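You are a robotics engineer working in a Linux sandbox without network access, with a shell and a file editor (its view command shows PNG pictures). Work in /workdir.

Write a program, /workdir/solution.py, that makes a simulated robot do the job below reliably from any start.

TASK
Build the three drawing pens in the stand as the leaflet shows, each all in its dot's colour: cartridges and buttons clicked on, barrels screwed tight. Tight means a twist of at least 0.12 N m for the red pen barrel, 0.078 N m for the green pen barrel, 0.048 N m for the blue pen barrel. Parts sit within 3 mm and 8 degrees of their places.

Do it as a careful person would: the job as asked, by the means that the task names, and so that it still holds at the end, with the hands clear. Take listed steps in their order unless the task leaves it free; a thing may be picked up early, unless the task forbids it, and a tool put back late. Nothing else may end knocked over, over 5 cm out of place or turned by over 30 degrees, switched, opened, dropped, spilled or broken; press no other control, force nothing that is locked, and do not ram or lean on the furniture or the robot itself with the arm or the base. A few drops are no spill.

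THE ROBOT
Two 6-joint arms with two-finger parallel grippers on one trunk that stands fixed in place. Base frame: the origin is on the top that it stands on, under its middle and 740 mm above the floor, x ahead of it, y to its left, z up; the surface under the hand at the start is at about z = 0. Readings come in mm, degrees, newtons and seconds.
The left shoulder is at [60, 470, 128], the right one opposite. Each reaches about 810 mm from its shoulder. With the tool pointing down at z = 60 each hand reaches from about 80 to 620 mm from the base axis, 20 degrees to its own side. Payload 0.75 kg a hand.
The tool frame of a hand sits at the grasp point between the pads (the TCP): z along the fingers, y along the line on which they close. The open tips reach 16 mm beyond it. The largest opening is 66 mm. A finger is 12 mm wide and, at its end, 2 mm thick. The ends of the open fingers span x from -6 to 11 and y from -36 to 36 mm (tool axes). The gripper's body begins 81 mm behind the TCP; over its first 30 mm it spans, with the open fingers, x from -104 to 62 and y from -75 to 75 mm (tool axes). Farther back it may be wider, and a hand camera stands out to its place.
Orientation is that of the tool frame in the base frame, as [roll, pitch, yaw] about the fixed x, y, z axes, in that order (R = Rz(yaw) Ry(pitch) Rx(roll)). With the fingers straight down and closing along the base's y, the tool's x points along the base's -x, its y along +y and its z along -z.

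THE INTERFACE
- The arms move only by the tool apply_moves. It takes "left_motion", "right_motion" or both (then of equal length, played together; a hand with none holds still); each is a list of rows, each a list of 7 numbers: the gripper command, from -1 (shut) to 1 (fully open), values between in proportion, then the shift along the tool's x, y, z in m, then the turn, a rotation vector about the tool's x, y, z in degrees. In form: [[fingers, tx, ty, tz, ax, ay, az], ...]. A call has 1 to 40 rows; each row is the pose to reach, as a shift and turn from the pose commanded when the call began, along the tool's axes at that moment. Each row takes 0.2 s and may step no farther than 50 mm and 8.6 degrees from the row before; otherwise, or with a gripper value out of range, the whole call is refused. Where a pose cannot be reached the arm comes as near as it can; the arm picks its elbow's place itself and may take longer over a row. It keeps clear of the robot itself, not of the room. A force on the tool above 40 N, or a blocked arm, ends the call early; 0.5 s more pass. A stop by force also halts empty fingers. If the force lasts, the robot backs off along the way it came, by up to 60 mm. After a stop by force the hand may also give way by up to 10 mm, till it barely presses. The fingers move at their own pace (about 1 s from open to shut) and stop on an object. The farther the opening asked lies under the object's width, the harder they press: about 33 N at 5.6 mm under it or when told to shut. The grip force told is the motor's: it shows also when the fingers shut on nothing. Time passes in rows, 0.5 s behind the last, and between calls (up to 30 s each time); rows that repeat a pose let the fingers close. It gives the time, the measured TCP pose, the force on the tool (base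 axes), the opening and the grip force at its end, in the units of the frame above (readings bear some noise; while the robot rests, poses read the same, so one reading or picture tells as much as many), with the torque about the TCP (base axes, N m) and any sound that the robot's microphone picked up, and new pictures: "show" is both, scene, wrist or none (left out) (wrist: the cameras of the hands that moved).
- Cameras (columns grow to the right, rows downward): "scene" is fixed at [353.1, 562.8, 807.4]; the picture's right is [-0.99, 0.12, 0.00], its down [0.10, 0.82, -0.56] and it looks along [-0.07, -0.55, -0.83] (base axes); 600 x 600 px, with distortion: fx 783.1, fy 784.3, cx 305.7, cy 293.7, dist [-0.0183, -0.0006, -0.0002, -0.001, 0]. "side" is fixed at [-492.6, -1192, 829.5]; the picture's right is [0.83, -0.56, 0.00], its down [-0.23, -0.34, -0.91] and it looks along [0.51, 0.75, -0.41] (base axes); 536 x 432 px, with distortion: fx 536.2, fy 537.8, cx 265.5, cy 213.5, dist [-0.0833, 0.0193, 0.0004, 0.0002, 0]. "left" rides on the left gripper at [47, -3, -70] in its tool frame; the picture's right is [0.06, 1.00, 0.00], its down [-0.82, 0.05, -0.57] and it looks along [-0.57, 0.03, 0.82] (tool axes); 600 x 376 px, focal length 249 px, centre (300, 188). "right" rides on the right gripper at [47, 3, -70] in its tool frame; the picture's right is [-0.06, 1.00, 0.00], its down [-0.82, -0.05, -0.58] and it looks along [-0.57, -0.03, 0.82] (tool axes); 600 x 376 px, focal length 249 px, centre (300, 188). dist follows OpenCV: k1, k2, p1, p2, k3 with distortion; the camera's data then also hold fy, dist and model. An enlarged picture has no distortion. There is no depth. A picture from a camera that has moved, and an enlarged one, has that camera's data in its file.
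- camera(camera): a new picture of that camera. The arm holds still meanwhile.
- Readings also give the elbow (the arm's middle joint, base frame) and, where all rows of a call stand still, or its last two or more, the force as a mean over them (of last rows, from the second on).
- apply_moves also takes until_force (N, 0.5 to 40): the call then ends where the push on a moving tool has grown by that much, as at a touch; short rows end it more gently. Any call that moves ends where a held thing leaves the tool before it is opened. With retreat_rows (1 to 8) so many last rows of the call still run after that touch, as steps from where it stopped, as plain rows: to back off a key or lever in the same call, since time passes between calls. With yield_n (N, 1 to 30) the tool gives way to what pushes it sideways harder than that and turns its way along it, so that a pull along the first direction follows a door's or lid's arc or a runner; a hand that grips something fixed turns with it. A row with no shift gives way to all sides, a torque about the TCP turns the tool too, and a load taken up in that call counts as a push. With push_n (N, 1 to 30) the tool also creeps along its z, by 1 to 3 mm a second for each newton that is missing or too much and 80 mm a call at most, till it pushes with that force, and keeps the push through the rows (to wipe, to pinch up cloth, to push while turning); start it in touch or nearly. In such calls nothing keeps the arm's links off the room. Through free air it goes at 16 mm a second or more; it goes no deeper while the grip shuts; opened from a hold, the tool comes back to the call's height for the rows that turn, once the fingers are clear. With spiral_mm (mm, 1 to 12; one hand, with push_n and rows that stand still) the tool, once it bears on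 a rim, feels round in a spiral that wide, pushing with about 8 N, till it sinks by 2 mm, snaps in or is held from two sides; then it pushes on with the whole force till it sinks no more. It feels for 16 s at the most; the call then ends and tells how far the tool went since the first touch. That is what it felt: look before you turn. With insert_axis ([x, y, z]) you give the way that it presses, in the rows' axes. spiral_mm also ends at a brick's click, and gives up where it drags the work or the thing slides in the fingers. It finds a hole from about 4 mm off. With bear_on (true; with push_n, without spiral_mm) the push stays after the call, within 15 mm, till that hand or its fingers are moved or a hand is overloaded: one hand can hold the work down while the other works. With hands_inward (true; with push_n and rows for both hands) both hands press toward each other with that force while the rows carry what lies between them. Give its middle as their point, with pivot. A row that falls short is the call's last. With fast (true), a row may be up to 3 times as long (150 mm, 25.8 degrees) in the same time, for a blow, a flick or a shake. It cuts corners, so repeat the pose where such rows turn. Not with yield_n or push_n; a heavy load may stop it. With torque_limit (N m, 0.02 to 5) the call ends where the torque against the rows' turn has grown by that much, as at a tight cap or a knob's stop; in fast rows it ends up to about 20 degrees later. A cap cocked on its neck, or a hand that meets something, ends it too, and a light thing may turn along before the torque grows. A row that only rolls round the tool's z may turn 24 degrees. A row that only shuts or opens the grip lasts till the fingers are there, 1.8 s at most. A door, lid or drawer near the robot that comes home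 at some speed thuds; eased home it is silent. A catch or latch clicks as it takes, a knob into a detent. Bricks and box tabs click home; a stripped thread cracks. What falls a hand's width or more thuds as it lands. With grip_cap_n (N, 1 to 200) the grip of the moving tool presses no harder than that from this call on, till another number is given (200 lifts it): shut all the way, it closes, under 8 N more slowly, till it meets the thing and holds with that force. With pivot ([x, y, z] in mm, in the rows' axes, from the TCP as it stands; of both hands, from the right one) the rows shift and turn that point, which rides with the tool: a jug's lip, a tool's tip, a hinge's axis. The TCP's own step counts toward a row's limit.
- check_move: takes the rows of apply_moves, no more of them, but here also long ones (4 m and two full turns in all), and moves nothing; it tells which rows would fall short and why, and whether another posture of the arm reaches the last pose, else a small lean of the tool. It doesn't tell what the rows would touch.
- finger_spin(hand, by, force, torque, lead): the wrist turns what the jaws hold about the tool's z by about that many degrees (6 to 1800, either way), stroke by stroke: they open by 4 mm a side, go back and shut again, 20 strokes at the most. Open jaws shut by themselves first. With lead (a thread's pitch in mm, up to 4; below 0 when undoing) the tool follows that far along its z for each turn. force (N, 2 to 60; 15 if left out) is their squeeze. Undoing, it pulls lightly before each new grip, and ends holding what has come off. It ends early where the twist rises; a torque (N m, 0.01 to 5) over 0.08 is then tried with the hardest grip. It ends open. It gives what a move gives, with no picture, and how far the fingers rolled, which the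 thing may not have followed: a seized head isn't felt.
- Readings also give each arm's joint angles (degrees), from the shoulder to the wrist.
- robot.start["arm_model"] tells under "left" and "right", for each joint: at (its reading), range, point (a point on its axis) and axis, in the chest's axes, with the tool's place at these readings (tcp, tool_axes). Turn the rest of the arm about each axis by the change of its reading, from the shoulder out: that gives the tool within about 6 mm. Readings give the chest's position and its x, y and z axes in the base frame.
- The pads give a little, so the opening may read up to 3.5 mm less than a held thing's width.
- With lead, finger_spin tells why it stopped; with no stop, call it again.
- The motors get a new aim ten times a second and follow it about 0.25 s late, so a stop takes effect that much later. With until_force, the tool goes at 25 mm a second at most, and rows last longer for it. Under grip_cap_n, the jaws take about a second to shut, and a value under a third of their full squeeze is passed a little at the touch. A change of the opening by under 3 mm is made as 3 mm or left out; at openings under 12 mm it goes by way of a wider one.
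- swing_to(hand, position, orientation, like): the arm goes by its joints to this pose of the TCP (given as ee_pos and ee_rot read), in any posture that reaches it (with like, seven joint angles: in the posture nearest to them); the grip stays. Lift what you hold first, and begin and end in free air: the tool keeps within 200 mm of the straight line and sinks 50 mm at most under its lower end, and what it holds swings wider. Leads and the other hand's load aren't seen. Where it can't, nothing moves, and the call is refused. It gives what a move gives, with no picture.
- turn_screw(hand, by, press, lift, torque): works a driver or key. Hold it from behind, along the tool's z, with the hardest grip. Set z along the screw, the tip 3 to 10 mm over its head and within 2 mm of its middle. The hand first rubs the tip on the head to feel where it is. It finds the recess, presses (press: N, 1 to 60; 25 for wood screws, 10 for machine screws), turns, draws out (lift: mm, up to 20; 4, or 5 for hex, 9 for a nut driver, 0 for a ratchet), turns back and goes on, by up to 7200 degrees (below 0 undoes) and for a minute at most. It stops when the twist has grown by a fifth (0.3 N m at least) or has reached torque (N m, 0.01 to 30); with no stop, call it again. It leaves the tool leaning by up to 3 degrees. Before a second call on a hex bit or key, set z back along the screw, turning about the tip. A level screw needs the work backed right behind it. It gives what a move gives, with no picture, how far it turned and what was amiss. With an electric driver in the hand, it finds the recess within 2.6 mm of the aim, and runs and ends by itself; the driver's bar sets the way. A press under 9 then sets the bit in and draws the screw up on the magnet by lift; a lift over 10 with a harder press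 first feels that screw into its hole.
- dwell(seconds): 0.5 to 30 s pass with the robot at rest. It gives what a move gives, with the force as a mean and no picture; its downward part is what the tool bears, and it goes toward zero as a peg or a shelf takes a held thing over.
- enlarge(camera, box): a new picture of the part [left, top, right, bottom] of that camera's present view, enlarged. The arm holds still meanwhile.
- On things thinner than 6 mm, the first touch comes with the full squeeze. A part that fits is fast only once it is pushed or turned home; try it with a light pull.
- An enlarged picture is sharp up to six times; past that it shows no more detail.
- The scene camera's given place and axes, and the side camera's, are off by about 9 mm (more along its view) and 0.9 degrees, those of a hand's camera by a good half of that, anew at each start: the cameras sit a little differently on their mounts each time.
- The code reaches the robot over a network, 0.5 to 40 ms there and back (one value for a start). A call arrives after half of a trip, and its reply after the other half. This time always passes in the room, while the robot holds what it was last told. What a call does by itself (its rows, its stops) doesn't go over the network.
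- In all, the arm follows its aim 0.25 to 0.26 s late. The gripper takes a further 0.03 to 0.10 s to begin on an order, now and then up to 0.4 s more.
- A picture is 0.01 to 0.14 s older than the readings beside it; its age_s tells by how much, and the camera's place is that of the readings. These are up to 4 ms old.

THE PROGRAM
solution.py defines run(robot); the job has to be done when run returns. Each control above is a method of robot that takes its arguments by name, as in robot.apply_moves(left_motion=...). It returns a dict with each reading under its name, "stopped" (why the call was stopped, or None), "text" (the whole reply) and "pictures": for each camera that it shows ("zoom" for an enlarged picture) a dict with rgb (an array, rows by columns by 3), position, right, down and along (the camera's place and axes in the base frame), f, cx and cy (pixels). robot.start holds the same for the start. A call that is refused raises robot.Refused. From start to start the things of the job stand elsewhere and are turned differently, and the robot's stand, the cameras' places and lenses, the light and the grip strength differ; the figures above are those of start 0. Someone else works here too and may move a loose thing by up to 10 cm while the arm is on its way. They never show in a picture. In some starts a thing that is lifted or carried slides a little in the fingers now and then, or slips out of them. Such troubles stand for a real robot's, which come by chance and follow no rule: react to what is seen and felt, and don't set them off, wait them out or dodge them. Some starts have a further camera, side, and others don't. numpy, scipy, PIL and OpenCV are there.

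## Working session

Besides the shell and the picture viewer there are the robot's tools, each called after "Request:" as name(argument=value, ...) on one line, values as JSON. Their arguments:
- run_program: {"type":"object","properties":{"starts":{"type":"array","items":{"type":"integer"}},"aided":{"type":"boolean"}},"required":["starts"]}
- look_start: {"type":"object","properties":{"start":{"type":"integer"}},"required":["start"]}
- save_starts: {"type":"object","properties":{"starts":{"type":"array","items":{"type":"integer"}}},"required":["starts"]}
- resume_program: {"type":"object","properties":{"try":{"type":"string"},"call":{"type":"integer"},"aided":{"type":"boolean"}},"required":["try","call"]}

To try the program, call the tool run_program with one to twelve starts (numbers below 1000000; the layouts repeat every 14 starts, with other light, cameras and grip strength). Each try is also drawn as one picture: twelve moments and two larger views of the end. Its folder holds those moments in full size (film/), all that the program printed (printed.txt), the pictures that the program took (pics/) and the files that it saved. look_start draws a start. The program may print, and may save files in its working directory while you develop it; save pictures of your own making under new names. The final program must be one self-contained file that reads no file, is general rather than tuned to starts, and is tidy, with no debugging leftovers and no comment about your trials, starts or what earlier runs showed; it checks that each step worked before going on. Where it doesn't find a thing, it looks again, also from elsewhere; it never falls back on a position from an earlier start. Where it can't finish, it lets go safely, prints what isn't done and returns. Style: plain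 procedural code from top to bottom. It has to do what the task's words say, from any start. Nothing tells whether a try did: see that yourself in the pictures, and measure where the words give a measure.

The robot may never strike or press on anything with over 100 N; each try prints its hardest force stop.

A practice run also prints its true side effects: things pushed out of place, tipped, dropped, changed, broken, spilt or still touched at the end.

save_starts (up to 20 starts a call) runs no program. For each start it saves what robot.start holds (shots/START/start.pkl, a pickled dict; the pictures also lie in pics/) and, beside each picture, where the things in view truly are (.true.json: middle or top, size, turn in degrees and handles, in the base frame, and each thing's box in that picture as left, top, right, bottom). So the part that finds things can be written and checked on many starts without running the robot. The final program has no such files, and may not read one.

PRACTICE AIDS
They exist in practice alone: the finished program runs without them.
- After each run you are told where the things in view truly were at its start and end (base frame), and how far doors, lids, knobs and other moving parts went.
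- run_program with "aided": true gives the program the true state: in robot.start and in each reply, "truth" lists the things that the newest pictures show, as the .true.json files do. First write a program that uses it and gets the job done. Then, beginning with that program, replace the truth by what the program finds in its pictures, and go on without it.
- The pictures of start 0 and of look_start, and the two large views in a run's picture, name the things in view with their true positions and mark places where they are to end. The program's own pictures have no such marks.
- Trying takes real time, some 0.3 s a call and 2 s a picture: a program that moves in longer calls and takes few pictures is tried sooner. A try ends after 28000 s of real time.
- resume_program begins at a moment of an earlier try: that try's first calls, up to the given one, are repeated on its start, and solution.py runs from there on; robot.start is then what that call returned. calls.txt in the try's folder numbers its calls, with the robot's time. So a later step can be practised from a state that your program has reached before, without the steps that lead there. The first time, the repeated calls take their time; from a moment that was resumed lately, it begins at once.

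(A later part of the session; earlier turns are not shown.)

```bash
cd /workdir && wc -l src/*.py && cat build.sh && cat src/a_base.py
```

```text
  403 src/a_base.py
  360 src/b_calib.py
  325 src/c_parts.py
  175 src/e_plan.py
  422 src/f_work.py
   75 src/g_run.py
 1760 total
#!/bin/bash
cd /workdir; if [ -z "$1" ]; then cat src/*.py > solution.py; else cat src/*.py exp/hooks.py "$@" > solution.py; fi; python3 -m py_compile solution.py
"""Builds three drawing pens in their stand: nib units, cartridges, barrels, end buttons.

Lengths are in mm and angles in degrees. Poses are 4 x 4 matrices in the stand's frame, whose origin
lies on the table under the stand's middle, with the row of sockets along y. A part's own z runs
from its lower end to its upper end as it is built in.
"""
import itertools
from types import SimpleNamespace as Record

import cv2
import numpy as np
from numpy.linalg import inv, norm
from scipy.optimize import least_squares
from scipy.spatial.transform import Rotation

COLOURS = ("red", "green", "blue")
TIGHT = {"red": 0.12, "green": 0.078, "blue": 0.048}  # N m

# The stand and the board that it is set into.
STAND_TOP, BOARD_TOP, BOARD_BACK = 48.0, 12.0, 155.0
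ROWS, SOCKET_X, DOT_X = (60.0, 0.0, -60.0), 8.0, -18.0
RACK_HOLES = [(50, side * y, 16.0) for side in (1, -1) for y in (170, 225, 280)]
FIXTURES = (  # middle x, middle y, half depth, half width, top
    (0, 0, 40, 95, STAND_TOP),
    (50, 225, 15, 75, 30.0), (-50, 225, 15, 75, 38.0), (50, -225, 15, 75, 34.0),
    *((x, y, 12, 12, 20.0) for x in (-35, 35) for y in (-90, 90)),
    *((-50, y, 4, 4, 16.0) for y in (-170, -225, -280)),
    (0, 0, BOARD_BACK, 340, BOARD_TOP),
    (0, 0, 2000, 2000, 0.0))

# The arms.
JOINT_LOW = np.array([-100, -60, 21, -150, 13, -166])
JOINT_HIGH = np.array([100, 66, 165, 150, 121, 166])
STIFFNESS = np.array([57, 290, 300, 57, 125, 10.4])  # N m for each radian that a joint trails its aim
PARK = np.array([0.0, -15, 95, 0, 95, 0])
FULL_OPENING = 66.0
FINGER_TIP = np.array([8.4, 0.0, 16.0])
PAD_X = 3.2

job = Record()


class Setback(Exception):
    """A step did not work out; it may be tried again."""


# ---------------------------------------------------------------- poses

def frame(shift=(0, 0, 0), turn=(0, 0, 0)):
    pose = np.eye(4)
    pose[:3, :3] = cv2.Rodrigues(np.radians(np.asarray(turn, float)))[0]
    pose[:3, 3] = shift
    return pose


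def nudge(six):
    return frame(six[:3], six[3:])


def six_of(pose):
    return np.r_[pose[:3, 3], Rotation.from_matrix(pose[:3, :3]).as_rotvec(degrees=True)]


def spin(angle):
    return frame(turn=(0, 0, angle))


def pitch(angle):
    return frame(turn=(0, angle, 0))


def raised(pose, height):
    return frame((0, 0, height)) @ pose


def carry(pose, points):
    return np.asarray(points, float) @ pose[:3, :3].T + pose[:3, 3]


def unit(vectors):
    return vectors / (norm(vectors, axis=-1, keepdims=True) + 1e-12)


def angle_between(a, b):
    return np.degrees(np.arccos(np.clip(unit(a) @ unit(b), -1, 1)))


def bearing(vector):
    return np.degrees(np.arctan2(vector[1], vector[0]))


# ---------------------------------------------------------------- kinematics

def make_arm(side):
    """The arm's measures from the robot's own model, with the left arm's joints unmirrored."""
    start = job.robot.start
    model = start["arm_model"][side]
    points = np.array(model["point"])
    upper = points[3] - points[1]
    forward = np.cross(model["axis"][1], (0, 0, 1))
    mirror = np.sign(model["axis"][0][2])
    arm = Record(side=side, shoulder=points[1] + start["chest position"], upper=norm(upper),
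                 fore=norm(points[5] - points[3]), hand=norm(model["tcp"] - points[5]),
                 bend=np.degrees(np.arctan2(upper @ forward, upper[2])) - model["at"][1],
                 sign=np.array([mirror, 1, 1, mirror, 1, mirror]),
                 errors=np.zeros(18), base=np.eye(4), sightings=[], tips=None, mishaps=[],
                 grip=FULL_OPENING, held=None)
    read_arm(arm, start)
    arm.aim = arm.q.copy()
    arm.given_mount = inv(motor_pose(arm, arm.q)) @ given_pose(start["pictures"][side])
    arm.mount = arm.given_mount
    return arm


def given_pose(picture):
    pose = frame(picture["position"])
    axes = np.c_[picture["right"], picture["down"], picture["along"]]
    pose[:3, :3] = Rotation.from_matrix(axes).as_matrix()
    return pose


def links(arm, q):
    """Elbow, wrist and tool pose in the robot's base frame."""
    swing = frame(arm.shoulder, (0, 0, q[0]))
    lean, slope = np.radians(q[1] + arm.bend), np.radians(q[1] + q[2])
    elbow = arm.upper * np.array([np.sin(lean), 0, np.cos(lean)])
    wrist = elbow + arm.fore * np.array([np.sin(slope), 0, np.cos(slope)])
    tool = swing @ frame(wrist, (0, q[1] + q[2], 0)) @ spin(q[3]) @ pitch(q[4])
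    return carry(swing, elbow), carry(swing, wrist), tool @ frame((0, 0, arm.hand), (0, 0, q[5]))


def motor_pose(arm, q):
    return links(arm, q)[2]


def motor_joints(arm, pose):
    wrist = pose[:3, 3] - arm.hand * pose[:3, 2] - arm.shoulder
    span = norm(wrist)
    cosine = (span ** 2 - arm.upper ** 2 - arm.fore ** 2) / (2 * arm.upper * arm.fore)
    fold = np.arccos(np.clip(cosine, -1, 1))
    lean = np.arctan2(norm(wrist[:2]), wrist[2]) - np.arctan2(arm.fore * np.sin(fold),
                                                              arm.upper + arm.fore * np.cos(fold))
    q = [bearing(wrist), np.degrees(lean) - arm.bend, np.degrees(fold) + arm.bend]
    rest = (spin(q[0]) @ pitch(q[1] + q[2]))[:3, :3].T @ pose[:3, :3]
    return np.array(q + [bearing(rest[:2, 2]), np.degrees(np.arccos(np.clip(rest[2, 2], -1, 1))),
                         bearing((-rest[2, 0], rest[2, 1]))])


def tool_pose(arm, q=None):
    """Where the tool truly is at these joint readings."""
    return arm.base @ motor_pose(arm, (arm.q if q is None else q) + arm.errors[:6])


def allowed(arm, q, margin=0.0):
    """Whether the joints are within their ranges and the hand keeps clear of the arm's own foot."""
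    if not np.all((q > JOINT_LOW + margin) & (q < JOINT_HIGH - margin)):
        return False
    hand = carry(motor_pose(arm, q), BODY_BALLS[:, :3])
    apart = norm(hand[:, :2] - arm.shoulder[:2], axis=1) + np.maximum(hand[:, 2] - 150, 0)
    return (apart - BODY_BALLS[:, 3]).min() > 120 + 3 * margin


def joints_for(arm, pose, margin=0.0):
    """The joint readings that truly bring the tool to the pose, or None if it is out of reach."""
    q = motor_joints(arm, inv(arm.base) @ pose) - arm.errors[:6]
    return q if allowed(arm, q, margin) else None


def read_arm(arm, reply):
    pose = frame(reply[arm.side + "_ee_pos"])
    pose[:3, :3] = Rotation.from_euler("xyz", reply[arm.side + "_ee_rot"], degrees=True).as_matrix()
    q = np.delete(reply[arm.side + "_joint angles"], 2) * arm.sign
    finer = motor_joints(arm, pose)
    arm.q = finer if np.abs(finer - q).max() < 1.0 else q
    arm.opening = reply[arm.side + "_opening"]
    arm.twist = reply[arm.side + "_moment"][2]


def take_readings(reply):
    job.clicks += any("snap" in line or "click" in line for line in reply["text"].splitlines() if "heard" in line)
    for arm in job.arms:
        read_arm(arm, reply)


def other_arm(arm):
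    return job.arms[1] if arm is job.arms[0] else job.arms[0]


# ---------------------------------------------------------------- clearance

def hand_balls():
    """Balls (x, y, z, radius) that cover one shut finger, and those that cover the rest of the hand."""
    finger = []
    for z, radius in ((15.2, 1.2), (12, 2), (8, 2.5), (3, 3), (-3, 3.8), (-11, 5), (-20, 6.5), (-32, 8.5), (-46, 11)):
        edge = 5.2 + 0.39 * (16 - z) - radius
        finger += [(PAD_X + x, radius, z, radius) for x in np.linspace(-edge, edge, 4)]
    finger += [(PAD_X + x, 12, -63, 12) for x in (-11, 11)]
    body = [(x, y, -87, 13) for x in (-26, -7, 13) for y in np.linspace(-63, 63, 9)]
    body += [(35, 0, -85, 8), (50, 0, -82, 12), (-50, 0, -117, 16), (-14, 0, -115, 34)]
    body += [(x, y, z, 20) for x, z in ((-88, -104), (-76, -116)) for y in (-10, 10)]
    body += [(0, 0, z, 40) for z in (-145, -175, -205)]
    return np.array(finger, float), np.array(body, float)


FINGER_BALLS, BODY_BALLS = hand_balls()


def arm_balls(arm, q, opening, load=None):
    """Balls over the fingers, the hand, the forearm and the load (a part and its pose in the tool)."""
    elbow, wrist, tool = links(arm, q + arm.errors[:6])
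    finger = FINGER_BALLS + (0, opening / 2, 0, 0)
    balls = [finger, finger * (1, -1, 1, 1), BODY_BALLS]
    if load is not None:
        shape, in_tool = load[0].shape, load[1]
        heights = np.linspace(shape.low + 3, shape.high - 3, 8)
        balls.append(np.c_[carry(in_tool, np.outer(heights, (0, 0, 1))), np.full(8, shape.radius)])
    balls = np.vstack(balls)
    forearm = carry(arm.base, np.linspace(elbow, wrist, 7)[:-1])
    return np.vstack([np.c_[carry(arm.base @ tool, balls[:, :3]), balls[:, 3]], np.c_[forearm, np.full(6, 36)]])


def leaflet_box():
    return frame((BOARD_BACK + 3, 0, 0), (0, 26, 0)) @ frame((50, 0, 155)), (50, 265, 155)


def boxes_round(shape, pose):
    return [(pose @ frame((0, 0, (low + high) / 2)), (radius, radius, (high - low) / 2))
            for low, high, radius in shape.bounds]


def stack(boxes):
    return np.array([inv(pose) for pose, _ in boxes]), np.array([half for _, half in boxes], float)


def obstacles(without=(), above=-1.0):
    """Boxes round the fixtures, the leaflet, the robot's trunk and every part that is not held."""
    boxes = [(frame((x, y, top - 100)), (dx, dy, 100)) for x, y, dx, dy, top in FIXTURES if top > above]
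    boxes += [leaflet_box(), (inv(job.stand) @ frame((-60, 0, 400)), (100, 40, 400))]
    for part in job.parts.values():
        if part.pose is not None and not any(part is other for other in without):
            boxes += boxes_round(part.shape, part.pose)
    return stack(boxes)


def gaps(balls, boxes):
    """Each ball's distance from the nearest box."""
    into, half = boxes
    local = balls[:, :3] @ into[:, :3, :3].transpose(0, 2, 1) + into[:, None, :3, 3]
    outside = np.maximum(np.abs(local) - half[:, None], 0)
    return np.sqrt((outside ** 2).sum(2).min(0)) - balls[:, 3]


def gap_between(balls, others):
    balls, others = balls[::2], others[::2]
    apart = norm(balls[:, None, :3] - others[None, :, :3], axis=2)
    return (apart - balls[:, 3:] - others[:, 3]).min()


def floor_at(point):
    return max(top for x, y, dx, dy, top in FIXTURES if abs(point[0] - x) <= dx and abs(point[1] - y) <= dy)


# ---------------------------------------------------------------- motion

def slack(q):
    """How far each joint's aim has to lead before friction lets the joint follow."""
    return np.array([0.08, np.clip(0.58 + 0.01 * q[1], 0.5, 1.1), 0.5, 0.2, 0.3, 0.2])


def row(arm, step):
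    return [2 * arm.grip / FULL_OPENING - 1, *(step[:3] / 1000).tolist(), *step[3:].tolist()]


def send(arm, aims, rest=0, **options):
    """Plays joint aims as rows of the tool, and keeps track of the aim that was last given."""
    aims = list(aims) + [aims[-1]] * rest
    reply = None
    for first in range(0, len(aims), 40):
        chunk = aims[first:first + 40]
        origin = inv(motor_pose(arm, arm.aim))
        steps = [six_of(origin @ motor_pose(arm, aim)) for aim in chunk]
        reply = job.robot.apply_moves(**{arm.side + "_motion": [row(arm, step) for step in steps]}, **options)
        take_readings(reply)
        arm.aim = arm.q.copy() if reply["stopped"] else chunk[-1].copy()
        if reply["stopped"]:
            break
    return reply


def check_hold(arm):
    if arm.held is not None and arm.opening < arm.held[0].shape.radius:
        raise Setback(f"the {arm.held[0].name} left the fingers")


def in_steps(arm, start, goal, stride, turn=7.0):
    """Joint values from start to goal, so close that the tool steps no farther than stride."""
    samples = [motor_pose(arm, q) for q in np.linspace(start, goal, 7)]
    steps = np.array([six_of(inv(a) @ b) for a, b in zip(samples, samples[1:])])
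    count = 6 * max(norm(steps[:, :3], axis=1).max() / stride, norm(steps[:, 3:], axis=1).max() / turn,
                    np.abs(goal - start).max() / 60)
    return list(np.linspace(start, goal, int(count) + 2)[1:])


def follow(arm, path, stride=35.0, rest=0, touching=False, **options):
    """Takes the joints through the path, each aim leading by the joint's slack."""
    aims, here, aim = [], arm.q, arm.aim
    for q in path:
        lead = np.where(np.abs(q - here) > 0.04, np.sign(q - here) * slack(q), aim - here)
        taken_up = here + lead
        if norm(six_of(inv(motor_pose(arm, aim)) @ motor_pose(arm, taken_up))[:3]) > 45 - stride:
            aims += in_steps(arm, aim, taken_up, 35)
        aims += in_steps(arm, taken_up, q + lead, stride, 6.0)
        here, aim = q, q + lead
    reply = send(arm, aims, rest, **options)
    if not touching:
        arm.aim = arm.q + np.clip(arm.aim - arm.q, -1.2 * slack(arm.q) - 0.1, 1.2 * slack(arm.q) + 0.1)
    check_hold(arm)
    if reply["stopped"] and not touching:
        raise Setback(f"the {arm.side} arm was stopped: {reply['stopped']}")
    return reply


def line_to(arm, goal, start=None, spacing=12.0):
    """Joint values along a straight line of the tool, or None where it is out of reach."""
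    start = tool_pose(arm) if start is None else start
    whole = six_of(inv(start) @ goal)
    count = int(max(norm(whole[:3]) / spacing, norm(whole[3:]) / 5)) + 1
    path = [joints_for(arm, start @ nudge(whole * (i + 1) / count), -3.0) for i in range(count)]
    return None if any(q is None for q in path) else path


def slide(arm, goal, stride=12.0, **options):
    path = line_to(arm, goal)
    if path is None:
        raise Setback(f"the {arm.side} arm cannot follow a straight line there")
    return follow(arm, path, stride, **options)


def settle(arm, goal, point=(0, 0, 10), within=0.9, height=1.0, tries=7):
    """Corrects the tool's pose until a point that rides with it is where the goal puts it, ever less strictly."""
    for leeway in 1 + 0.15 * np.arange(tries):
        now = tool_pose(arm)
        miss = (carry(goal, point) - carry(now, point)) / leeway
        if norm(miss[:2]) < within and abs(miss[2]) < height and norm(six_of(inv(now) @ goal)[3:]) < leeway:
            return True
        slide(arm, goal)
    return False


def bows():
    """Offsets of the joints by which a way may bulge: arches first, then ever wider swerves."""
    arches = np.outer((0, 5, 10, 16, 24, 34), (0, -1, 0, 0, 0, 0))
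    swerves = np.random.default_rng(0).normal(size=(900, 6)) * (18, 16, 18, 40, 25, 50)
    swerves[:, 1] = -np.abs(swerves[:, 1])
    return np.vstack([arches, swerves * np.linspace(0.3, 1.3, len(swerves))[:, None]])


def free_way(arm, goal, margin):
    """Joint values that lead to the goal and keep the margin from all things, or None."""
    boxes, other = obstacles(), other_arm(arm)
    fellow = arm_balls(other, other.q, other.opening, other.held)

    def room(q):
        balls = arm_balls(arm, q, max(arm.grip, arm.opening), arm.held)
        return min(gaps(balls, boxes).min(), gap_between(balls, fellow) - 15)

    first, last = room(arm.q), room(goal)
    for bow in bows():
        extent = (np.abs(goal - arm.q) + 2 * np.abs(bow)) * (3, 3, 3, 1, 1, 0.6)
        shares = np.linspace(0, 1, int(extent.max() / 6) + 3)[1:, None]
        path = arm.q + (goal - arm.q) * np.sin(np.pi * shares / 2) ** 2 + bow * np.sin(np.pi * shares)
        needed = np.minimum(margin, np.minimum(first + 120 * shares, last + 120 * (1 - shares)) - 3).ravel()
        scattered = np.argsort(np.arange(1, len(path)) * 0.618 % 1)
        if all(allowed(arm, path[i], -3.0) and room(path[i]) > needed[i] for i in scattered):
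            return path
    return None


def travel(arm, goal, margin=20.0):
    """Goes to joint values through free air."""
    if goal is None:
        raise Setback(f"the {arm.side} arm does not reach there")
    path = free_way(arm, goal, margin)
    path = free_way(arm, goal, margin / 3) if path is None else path
    if path is None:
        raise Setback(f"the {arm.side} arm has no free way")
    follow(arm, path, 30.0)
    if np.abs(arm.q - goal).max() > 1.5:
        follow(arm, [goal])
    if np.abs(arm.q - goal).max() > 4:
        raise Setback(f"the {arm.side} arm fell short")


def set_grip(arm, opening):
    arm.grip = opening
    return send(arm, [arm.aim], rest=1)


def park(arm):
    if np.abs(arm.q - PARK).max() > 5:
        travel(arm, PARK)
```

```bash
cd /workdir && cat src/b_calib.py
```

```text
# ---------------------------------------------------------------- pictures

def make_view(picture, pose, hands=None, doubt=1.0):
    """A picture with its camera's pose, the doubt about that pose, and the hands that may be in its way."""
    return Record(rgb=picture["rgb"], f=picture["f"], centre=np.array([picture["cx"], picture["cy"]]),
                  size=np.array(picture["rgb"].shape[1::-1]), pose=pose, doubt=doubt, hands=hands, layers={})


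def project(view, points, pose=None):
    pose = view.pose if pose is None else pose
    local = (np.asarray(points, float) - pose[:3, 3]) @ pose[:3, :3]
    return view.centre + view.f * local[..., :2] / np.maximum(local[..., 2:], 5.0)


def on_level(view, pixels, height):
    """Where the rays through the pixels meet a level plane."""
    flat = (np.asarray(pixels, float) - view.centre) / view.f
    rays = np.concatenate([flat, np.ones_like(flat[..., :1])], -1) @ view.pose[:3, :3].T
    return view.pose[:3, 3] + rays * (height - view.pose[2, 3]) / np.minimum(rays[..., 2:], -0.02)


def in_picture(view, pixels, border=3):
    return np.all((pixels > border) & (pixels < view.size - border), axis=-1)


def in_field(camera, points):
    """Which of the points lie well within the picture of a hand's camera at that pose."""
    local = carry(inv(camera), points)
    return np.all(np.abs(local[:, :2]) < local[:, 2:] * (1.05, 0.62), axis=1)


def sample(image, pixels):
    pixels = np.asarray(pixels, np.float32) - 0.5
    return cv2.remap(image, pixels[..., 0], pixels[..., 1], cv2.INTER_LINEAR, borderMode=cv2.BORDER_REPLICATE)


def layer(view, skin):
    """The picture with its shadows brightened, or one that is higher on a black, pale or coloured skin."""
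    if not view.layers:
        view.layers["smooth"] = cv2.GaussianBlur(view.rgb.astype(np.float32), (0, 0), 0.8)
        view.layers["evened"] = 18 * np.sqrt(view.layers["smooth"] + 3)
    if skin not in view.layers:
        rgb = view.layers["smooth"]
        r, g, b = cv2.split(rgb)
        if skin == "black":
            view.layers[skin] = -0.2 * np.log(rgb.max(2) + 12)
        elif skin == "pale":
            view.layers[skin] = 0.25 * np.log(rgb.min(2) + 12)
        else:
            lead = {"red": np.minimum(r - g, r - 3 * g + 2 * b) - 9, "green": 1.2 * (g - np.maximum(r, b)),
                    "blue": 1.3 * (b - np.maximum(r, g))}[skin]
            view.layers[skin] = np.clip(lead / (r + g + b + 25), 0, 0.3)
    return view.layers[skin]


def blobs(view, colour):
    """The pixels of each patch of the colour, whatever its shade, the largest patch first."""
    count, labels, stats, _ = cv2.connectedComponentsWithStats((layer(view, colour) > 0.11).astype(np.uint8))
    patches = [np.argwhere(labels == i)[:, ::-1] + 0.5 for i in range(1, count) if stats[i, 4] >= 14]
    return sorted(patches, key=len, reverse=True)


def edges_across(view, skin, pixels, normals, width, scale):
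    """How far along each normal the sharp step onto the skin lies, and whether there is one within width.

    A glossy part mirrors what lies round it at its rim, so the skin may begin a little behind the step.
    """
    reach, lag = int(2 * width), int(max(scale, 3))
    offsets = np.arange(-reach - 3 * lag, reach + 3 * lag + 1) / 2
    lines = pixels[:, None] + offsets[:, None] * normals[:, None]
    aside = normals[:, None, ::-1] * (1, -1)
    rgb, on_skin = (sum(sample(layer(view, name), lines + k * aside) for k in (-1, 1)) / 2 for name in ("evened", skin))
    sharp = norm(np.roll(rgb, 2, 1) - np.roll(rgb, -2, 1), axis=2)
    peaks = (sharp >= np.roll(sharp, 1, 1)) & (sharp > np.roll(sharp, -1, 1)) & (sharp > 7)
    gain = sum(np.roll(on_skin, -k * lag, 1) for k in (1, 2, 3)) / 3 - np.roll(on_skin, lag, 1)
    gain = np.where(gain > 0.025, np.minimum(gain, 0.15), 0.02 * (sharp > 14) * (width < 1.6 * scale))
    merit = (peaks * gain * sharp / (sharp + 40))[:, 3 * lag:-3 * lag]
    return offsets[merit.argmax(1) + 3 * lag], merit.max(1) > 0


def steps_across(image, pixels, normals, width):
    """The steepest rise of the image along each normal: how far off it is, and the values either side."""
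    offsets = np.arange(-width - 1.5, width + 1.51, 0.25)
    lines = pixels[:, None] + offsets[:, None] * normals[:, None]
    aside = normals[:, None, ::-1] * (1, -1)
    profile = sum(sample(image, lines + k * aside) for k in (-1, 0, 1)) / 3
    rise = profile[:, 8:] - profile[:, :-8]
    peak = np.clip(rise.argmax(1), 2, rise.shape[1] - 3)
    rows = np.arange(len(peak))
    before, top, after = rise[rows, peak - 2], rise[rows, peak], rise[rows, peak + 2]
    found = offsets[peak + 4] + 0.5 * np.clip((before - after) / (2 * (before - 2 * top + after) - 1e-6), -1, 1)
    low, high = profile[rows, peak - 2], profile[rows, peak + 10]
    return found, low, np.where((top >= before) & (top >= after), high, low)


def box_planes(boxes):
    """Each box as six planes (normal, distance) that it lies behind."""
    into, half = boxes
    return np.concatenate([np.concatenate([side * into[:, :3, :3], (half - side * into[:, :3, 3])[..., None]], 2)
                           for side in (1, -1)], 1)


def hand_planes(tool, opening):
    """The two tapering fingers and the gripper's body, each as six planes."""
    fingers = [[(0, -side, 0, -opening / 2), (0, side, 0.32, opening / 2 + 8.2), (1, 0, 0.39, 15.3),
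                (-1, 0, 0.39, 8.9), (0, 0, 1, 16.8), (0, 0, -1, 62)] for side in (1, -1)]
    planes = np.vstack([fingers, box_planes(stack([(frame((-21, 0, -141)), (83, 75, 60))]))])
    normals = planes[..., :3] @ tool[:3, :3].T
    return np.concatenate([normals, planes[..., 3:] + normals @ tool[:3, 3:]], 2)


def blocked(eye, points, solids):
    """Which of the points are hidden from the eye by a solid that is not right beside it."""
    room = solids[..., 3] - solids[..., :3] @ eye
    rate = np.moveaxis(solids[..., :3] @ (points - eye).T, 2, 0) + 1e-9
    crossing = room / rate
    enter = np.maximum(np.where(rate < 0, crossing, 0).max(2), 40 / norm(points - eye, axis=1)[:, None])
    leave = np.where(rate > 0, crossing, np.inf).min(2)
    return (enter < np.minimum(leave, 0.996)).any(1)


def snap(*arms):
    """Pictures of the hands' cameras at rest."""
    reply = job.robot.apply_moves(**{arm.side + "_motion": [row(arm, np.zeros(6))] for arm in arms}, show="wrist")
    take_readings(reply)
    hands = np.vstack([hand_planes(tool_pose(arm), arm.opening) for arm in job.arms])
    return [make_view(reply["pictures"][arm.side], tool_pose(arm) @ arm.mount, hands) for arm in arms]


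def zoom(camera, view, points, border=8.0):
    """An enlarged picture round the points, from the camera that took the view."""
    pixels = project(view, points)
    shape = view.size / view.size[0]
    pad = border * view.f / norm(np.mean(points, axis=0) - view.pose[:3, 3])
    width = np.clip(((np.ptp(pixels, axis=0) + 2 * pad) / shape).max(), view.size[0] / 6, view.size[0] * 0.9)
    corner = np.clip((pixels.min(0) + pixels.max(0) - width * shape) / 2, 0, view.size - width * shape)
    box = [int(value) for value in (*corner, *(corner + width * shape))]
    picture = job.robot.enlarge(camera=camera, box=box)["pictures"]["zoom"]
    return make_view(picture, view.pose, view.hands, view.doubt)


# ---------------------------------------------------------------- the stand as a gauge

def stand_edges():
    """Points on the edges of the stand's top, dots and sockets, each with its way toward the white."""
    edges = []
    for y in ROWS:
        for angle in range(0, 360, 15):
            out = spin(angle)[:3, 0]
            edges.append((np.array([DOT_X, y, STAND_TOP]) + 7.95 * out, out))
        for angle, aside in itertools.product(range(30, 390, 60), (-2.5, 0, 2.5)):
            edges.append((carry(frame((SOCKET_X, y, STAND_TOP), (0, 0, angle)), (7.75, aside, 0)), spin(angle)[:3, 0]))
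    for side in (1, -1):
        edges += [((40 * side, y, STAND_TOP), (-side, 0, 0)) for y in range(-90, 91, 5)]
        edges += [((x, 95 * side, STAND_TOP), (0, -side, 0)) for x in range(-35, 36, 5)]
    return np.array(edges, float).transpose(1, 0, 2)


STAND_POINTS, STAND_WAYS = stand_edges()
DOTS = np.array([(DOT_X, y, STAND_TOP) for y in ROWS])


def fit_stand(view, guess, spread, widths):
    """The camera's pose from the stand's edges: the pose, its information matrix, and how many edges agree."""
    white = (view.rgb.min(2).astype(np.float32) / 255) ** 2.2
    along = np.cross(STAND_WAYS, (0, 0, 1))
    change = np.zeros(6)
    for width in widths:
        pose = guess @ nudge(change)
        pixels = project(view, STAND_POINTS, pose)
        normals = unit(project(view, STAND_POINTS + 0.1 * along, pose) - pixels)[:, ::-1] * (1, -1)
        normals *= np.sign(((project(view, STAND_POINTS + 0.1 * STAND_WAYS, pose) - pixels) * normals).sum(1))[:, None]
        found, low, high = steps_across(white, pixels, normals, width)
        seen = in_picture(view, pixels) & (high - low > 0.16 * (high + low) + 0.004)
        if seen.sum() < 25:
            return guess, None, 0
        targets = (pixels + found[:, None] * normals)[seen]

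        def misses(six):
            return ((project(view, STAND_POINTS[seen], guess @ nudge(six)) - targets) * normals[seen]).sum(1)

        change, information = robust_fit(misses, change, spread, max(0.35, width / 6))
    return guess @ nudge(change), information, int((np.abs(misses(change)) < 0.5).sum())


def robust_fit(misses, start, spread, scale):
    """Gauss-Newton that discounts outliers and holds the values near zero within their spread."""
    values = np.array(start, float)
    slopes = np.array([(misses(values + 0.01 * step) - misses(values)) / 0.01 for step in np.eye(len(values))]).T
    for _ in range(8):
        miss = misses(values)
        weights = 1 / (1 + (miss / scale) ** 2) ** 1.5 / (2 * scale) ** 2
        information = slopes.T @ (slopes * weights[:, None])
        values -= np.linalg.solve(information + np.diag(1 / spread ** 2),
                                  slopes.T @ (weights * miss) + values / spread ** 2)
    return values, information


def dot_rows(view):
    """Rows of three patches, one of each colour, that are spaced and sized like the stand's dots."""
    patches = []
    for colour in COLOURS:
        spots = [on_level(view, blob, STAND_TOP) for blob in blobs(view, colour)]
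        patches.append([(colour, spot.mean(0)) for spot in spots
                        if np.all(np.abs(spot[:, :2].std(0) - 4) < 2)])
    for trio in itertools.product(*patches):
        for a, b, c in itertools.permutations(trio):
            if abs(norm(a[1] - c[1]) - 120) < 22 and norm(b[1] - (a[1] + c[1]) / 2) < 7:
                yield (a[0], b[0], c[0]), np.array([a[1], b[1], c[1]])


def sight_stand(view, zoomed=1.0):
    """The camera's pose in the stand's frame from a picture whose own pose may be far off."""
    best = Record(count=0)
    for order, dots in dot_rows(view):
        stand = frame(dots[1], (0, 0, bearing(dots[0] - dots[2]) - 90)) @ frame(-DOTS[1])
        guess, pixels = inv(stand) @ view.pose, project(view, dots)
        spread = np.array([15, 15, 15, 3, 3, 3.0])
        guess = guess @ nudge(least_squares(
            lambda six: np.r_[(project(view, DOTS, guess @ nudge(six)) - pixels).ravel(), six / spread], np.zeros(6)).x)
        pose, information, count = fit_stand(view, guess, spread, np.array([8, 5, 3, 2, 2]) * zoomed)
        if count > best.count:
            best = Record(count=count, pose=pose, information=information, order=order, stand=stand)
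    return best if best.count >= 120 else None


def add_sighting(arm, pose, information):
    """Takes a measured pose of the hand's camera into the arm's calibration."""
    doubt = inv(information + np.eye(6) * 1e-3) + np.diag(np.array([0.25, 0.25, 0.25, 0.07, 0.07, 0.07]) ** 2)
    arm.sightings.append((arm.q.copy(), inv(pose), np.linalg.cholesky(inv(doubt)).T))
    del arm.sightings[7:-9]
    calibrate(arm)


def apply_errors(arm, errors):
    """Errors are the six joint offsets, the shift and turn of the arm's foot, and those of its camera."""
    arm.errors = errors
    arm.base = inv(job.stand) @ frame(arm.shoulder) @ nudge(errors[6:12]) @ frame(-arm.shoulder)
    arm.mount = arm.given_mount @ nudge(errors[12:])


def calibrate(arm):
    spread = np.array([1, 1, 1, 2.5, 2.5, 2.5, 14, 14, 4, 0.6, 0.6, 1.5, 6, 6, 6, 0.5, 0.5, 0.5])

    def misses(errors):
        apply_errors(arm, errors)
        parts = [weight @ six_of(seen @ tool_pose(arm, q) @ arm.mount) for q, seen, weight in arm.sightings]
        if arm.tips is not None:
            view, pixels, points = arm.tips
            parts.append((project(view, points, arm.mount) - pixels).ravel() / 0.4)
        return np.concatenate(parts + [errors / spread])

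    apply_errors(arm, least_squares(misses, arm.errors, loss="soft_l1", f_scale=2.0, x_scale=spread, max_nfev=8).x)


def find_finger_tips(arm, views):
    """The open fingers are what stays dark in all of the hand's pictures; their tips place the camera."""
    bright = np.max([view.rgb.mean(2) for view in views], axis=0).astype(np.float32)
    bright = cv2.resize(bright, None, fx=4, fy=4, interpolation=cv2.INTER_CUBIC)
    points = np.array([FINGER_TIP + (0, side * (arm.opening / 2 + 1.8) + 0.4 * arm.sign[0], 0) for side in (-1, 1)])
    pixels = []
    for expected in project(views[0], points, arm.mount):
        left, top = (4 * (expected - 28)).astype(int)
        window = bright[top:top + 224, left:left + 224]
        dark = window < (np.percentile(window, 8) + np.median(window[:40])) / 2
        labels = cv2.connectedComponents(dark.astype(np.uint8))[1]
        if not dark[-1].any():
            return
        finger = np.argwhere(labels == np.bincount(labels[-1][dark[-1]]).argmax())[:, ::-1]
        end = finger[finger[:, 1] < finger[:, 1].min() + 8]
        pixels.append(((end[:, 0].min() + end[:, 0].max() + 1) / 2 + left, end[:, 1].mean() - 4 + top))
    arm.tips = views[0], np.array(pixels) / 4, points
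    calibrate(arm)


def gauge(arm, view):
    """Places a picture of the hand's camera by the stand, where enough of that shows."""
    spread = np.array([1.5, 1.5, 1.5, 0.4, 0.4, 0.4])
    pose, information, count = fit_stand(view, view.pose, spread, (4, 2.5, 2))
    if count >= 70:
        add_sighting(arm, pose, information)
        view.pose, view.doubt = pose, 0.3


def look_at(arms, *targets):
    """For each set of points, an enlarged picture from each of the hands."""
    views = snap(*arms)
    for arm, view in zip(arms, views):
        gauge(arm, view)
    return [[zoom(arm.side, view, points, 12.0) for arm, view in zip(arms, views)] for points in targets]


# ---------------------------------------------------------------- places to look from

def viewpoints(arm, point, distance, margin=25.0):
    """Joint values from which the hand's camera sees the point past the fingers, with the way that it looks."""
    ray = arm.mount[:3, :3] @ unit(np.array([0, -0.36, 1]))
    ahead = frame(-arm.mount[:3, 3] - distance * ray)
    out = bearing(point - carry(arm.base, arm.shoulder))
    boxes = obstacles()
    found = []
    for swing, tilt, roll in itertools.product((0, -35, 35, -70, 70), (-20, 0, 15, 30, 45, 60), range(-150, 151, 30)):
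        pose = frame(point, (0, 0, out + swing)) @ pitch(180 - tilt) @ spin(roll) @ ahead
        q = joints_for(arm, pose, 4.0)
        if q is not None and abs(q[3]) < 100 and gaps(arm_balls(arm, q, arm.grip), boxes).min() > margin:
            found.append((q, pose[:3, :3] @ ray))
    return found


def effort(arm, q):
    return np.abs((q - arm.q) * (2, 2, 2, 1, 1, 1)).max() / 100


def find_stand():
    """Finds the stand in the fixed cameras, or else with the hands from high above the table."""
    def cameras():
        for name in set(job.robot.start["pictures"]) & {"scene"}:
            rows, columns = job.robot.start["pictures"][name]["rgb"].shape[:2]
            picture = job.robot.enlarge(camera=name, box=[2, 2, columns - 2, rows - 2])["pictures"]["zoom"]
            yield make_view(picture, given_pose(picture))
        for swing, arm in itertools.product((45, 25, 65), job.arms):
            follow(arm, [np.array([swing * arm.sign[0], -20, 85, 0, 105, 0])])
            yield snap(arm)[0]
            follow(arm, [PARK])

    for view in cameras():
        sighting = sight_stand(view)
        if sighting is not None:
            job.stand, job.order = sighting.stand, sighting.order
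            for arm in job.arms:
                apply_errors(arm, np.zeros(18))
            return
    raise Setback("the stand is not to be seen")


def learn_arm(arm):
    """Looks at the stand from very different postures to learn where the hand truly is."""
    views, visited = [], []
    for distance in (300, 230, 190, 230, 170, 260, 170, 200, 200, 200, 200):
        if len(arm.sightings) >= 7:
            break
        options = [q for q, way in viewpoints(arm, np.array([0, 0, STAND_TOP]), distance, 45.0)
                   if way[2] < -0.6 and tool_pose(arm, q)[2, 3] > 125]
        if not options:
            continue
        goal = max(options, key=lambda q: min([norm((q - seen) * (2, 1, 1, 1, 1, 0.45)) for seen in visited],
                                              default=0) - 12 * effort(arm, q))
        visited.append(goal)
        travel(arm, goal, 45.0)
        view = snap(arm)[0]
        views.append(view)
        sighting = sight_stand(view)
        if sighting is not None:
            view.pose = sighting.pose
            add_sighting(arm, sighting.pose, sighting.information)
    if len(arm.sightings) < 4:
        raise Setback(f"the {arm.side} hand's camera does not make out the stand")
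    find_finger_tips(arm, views)
```

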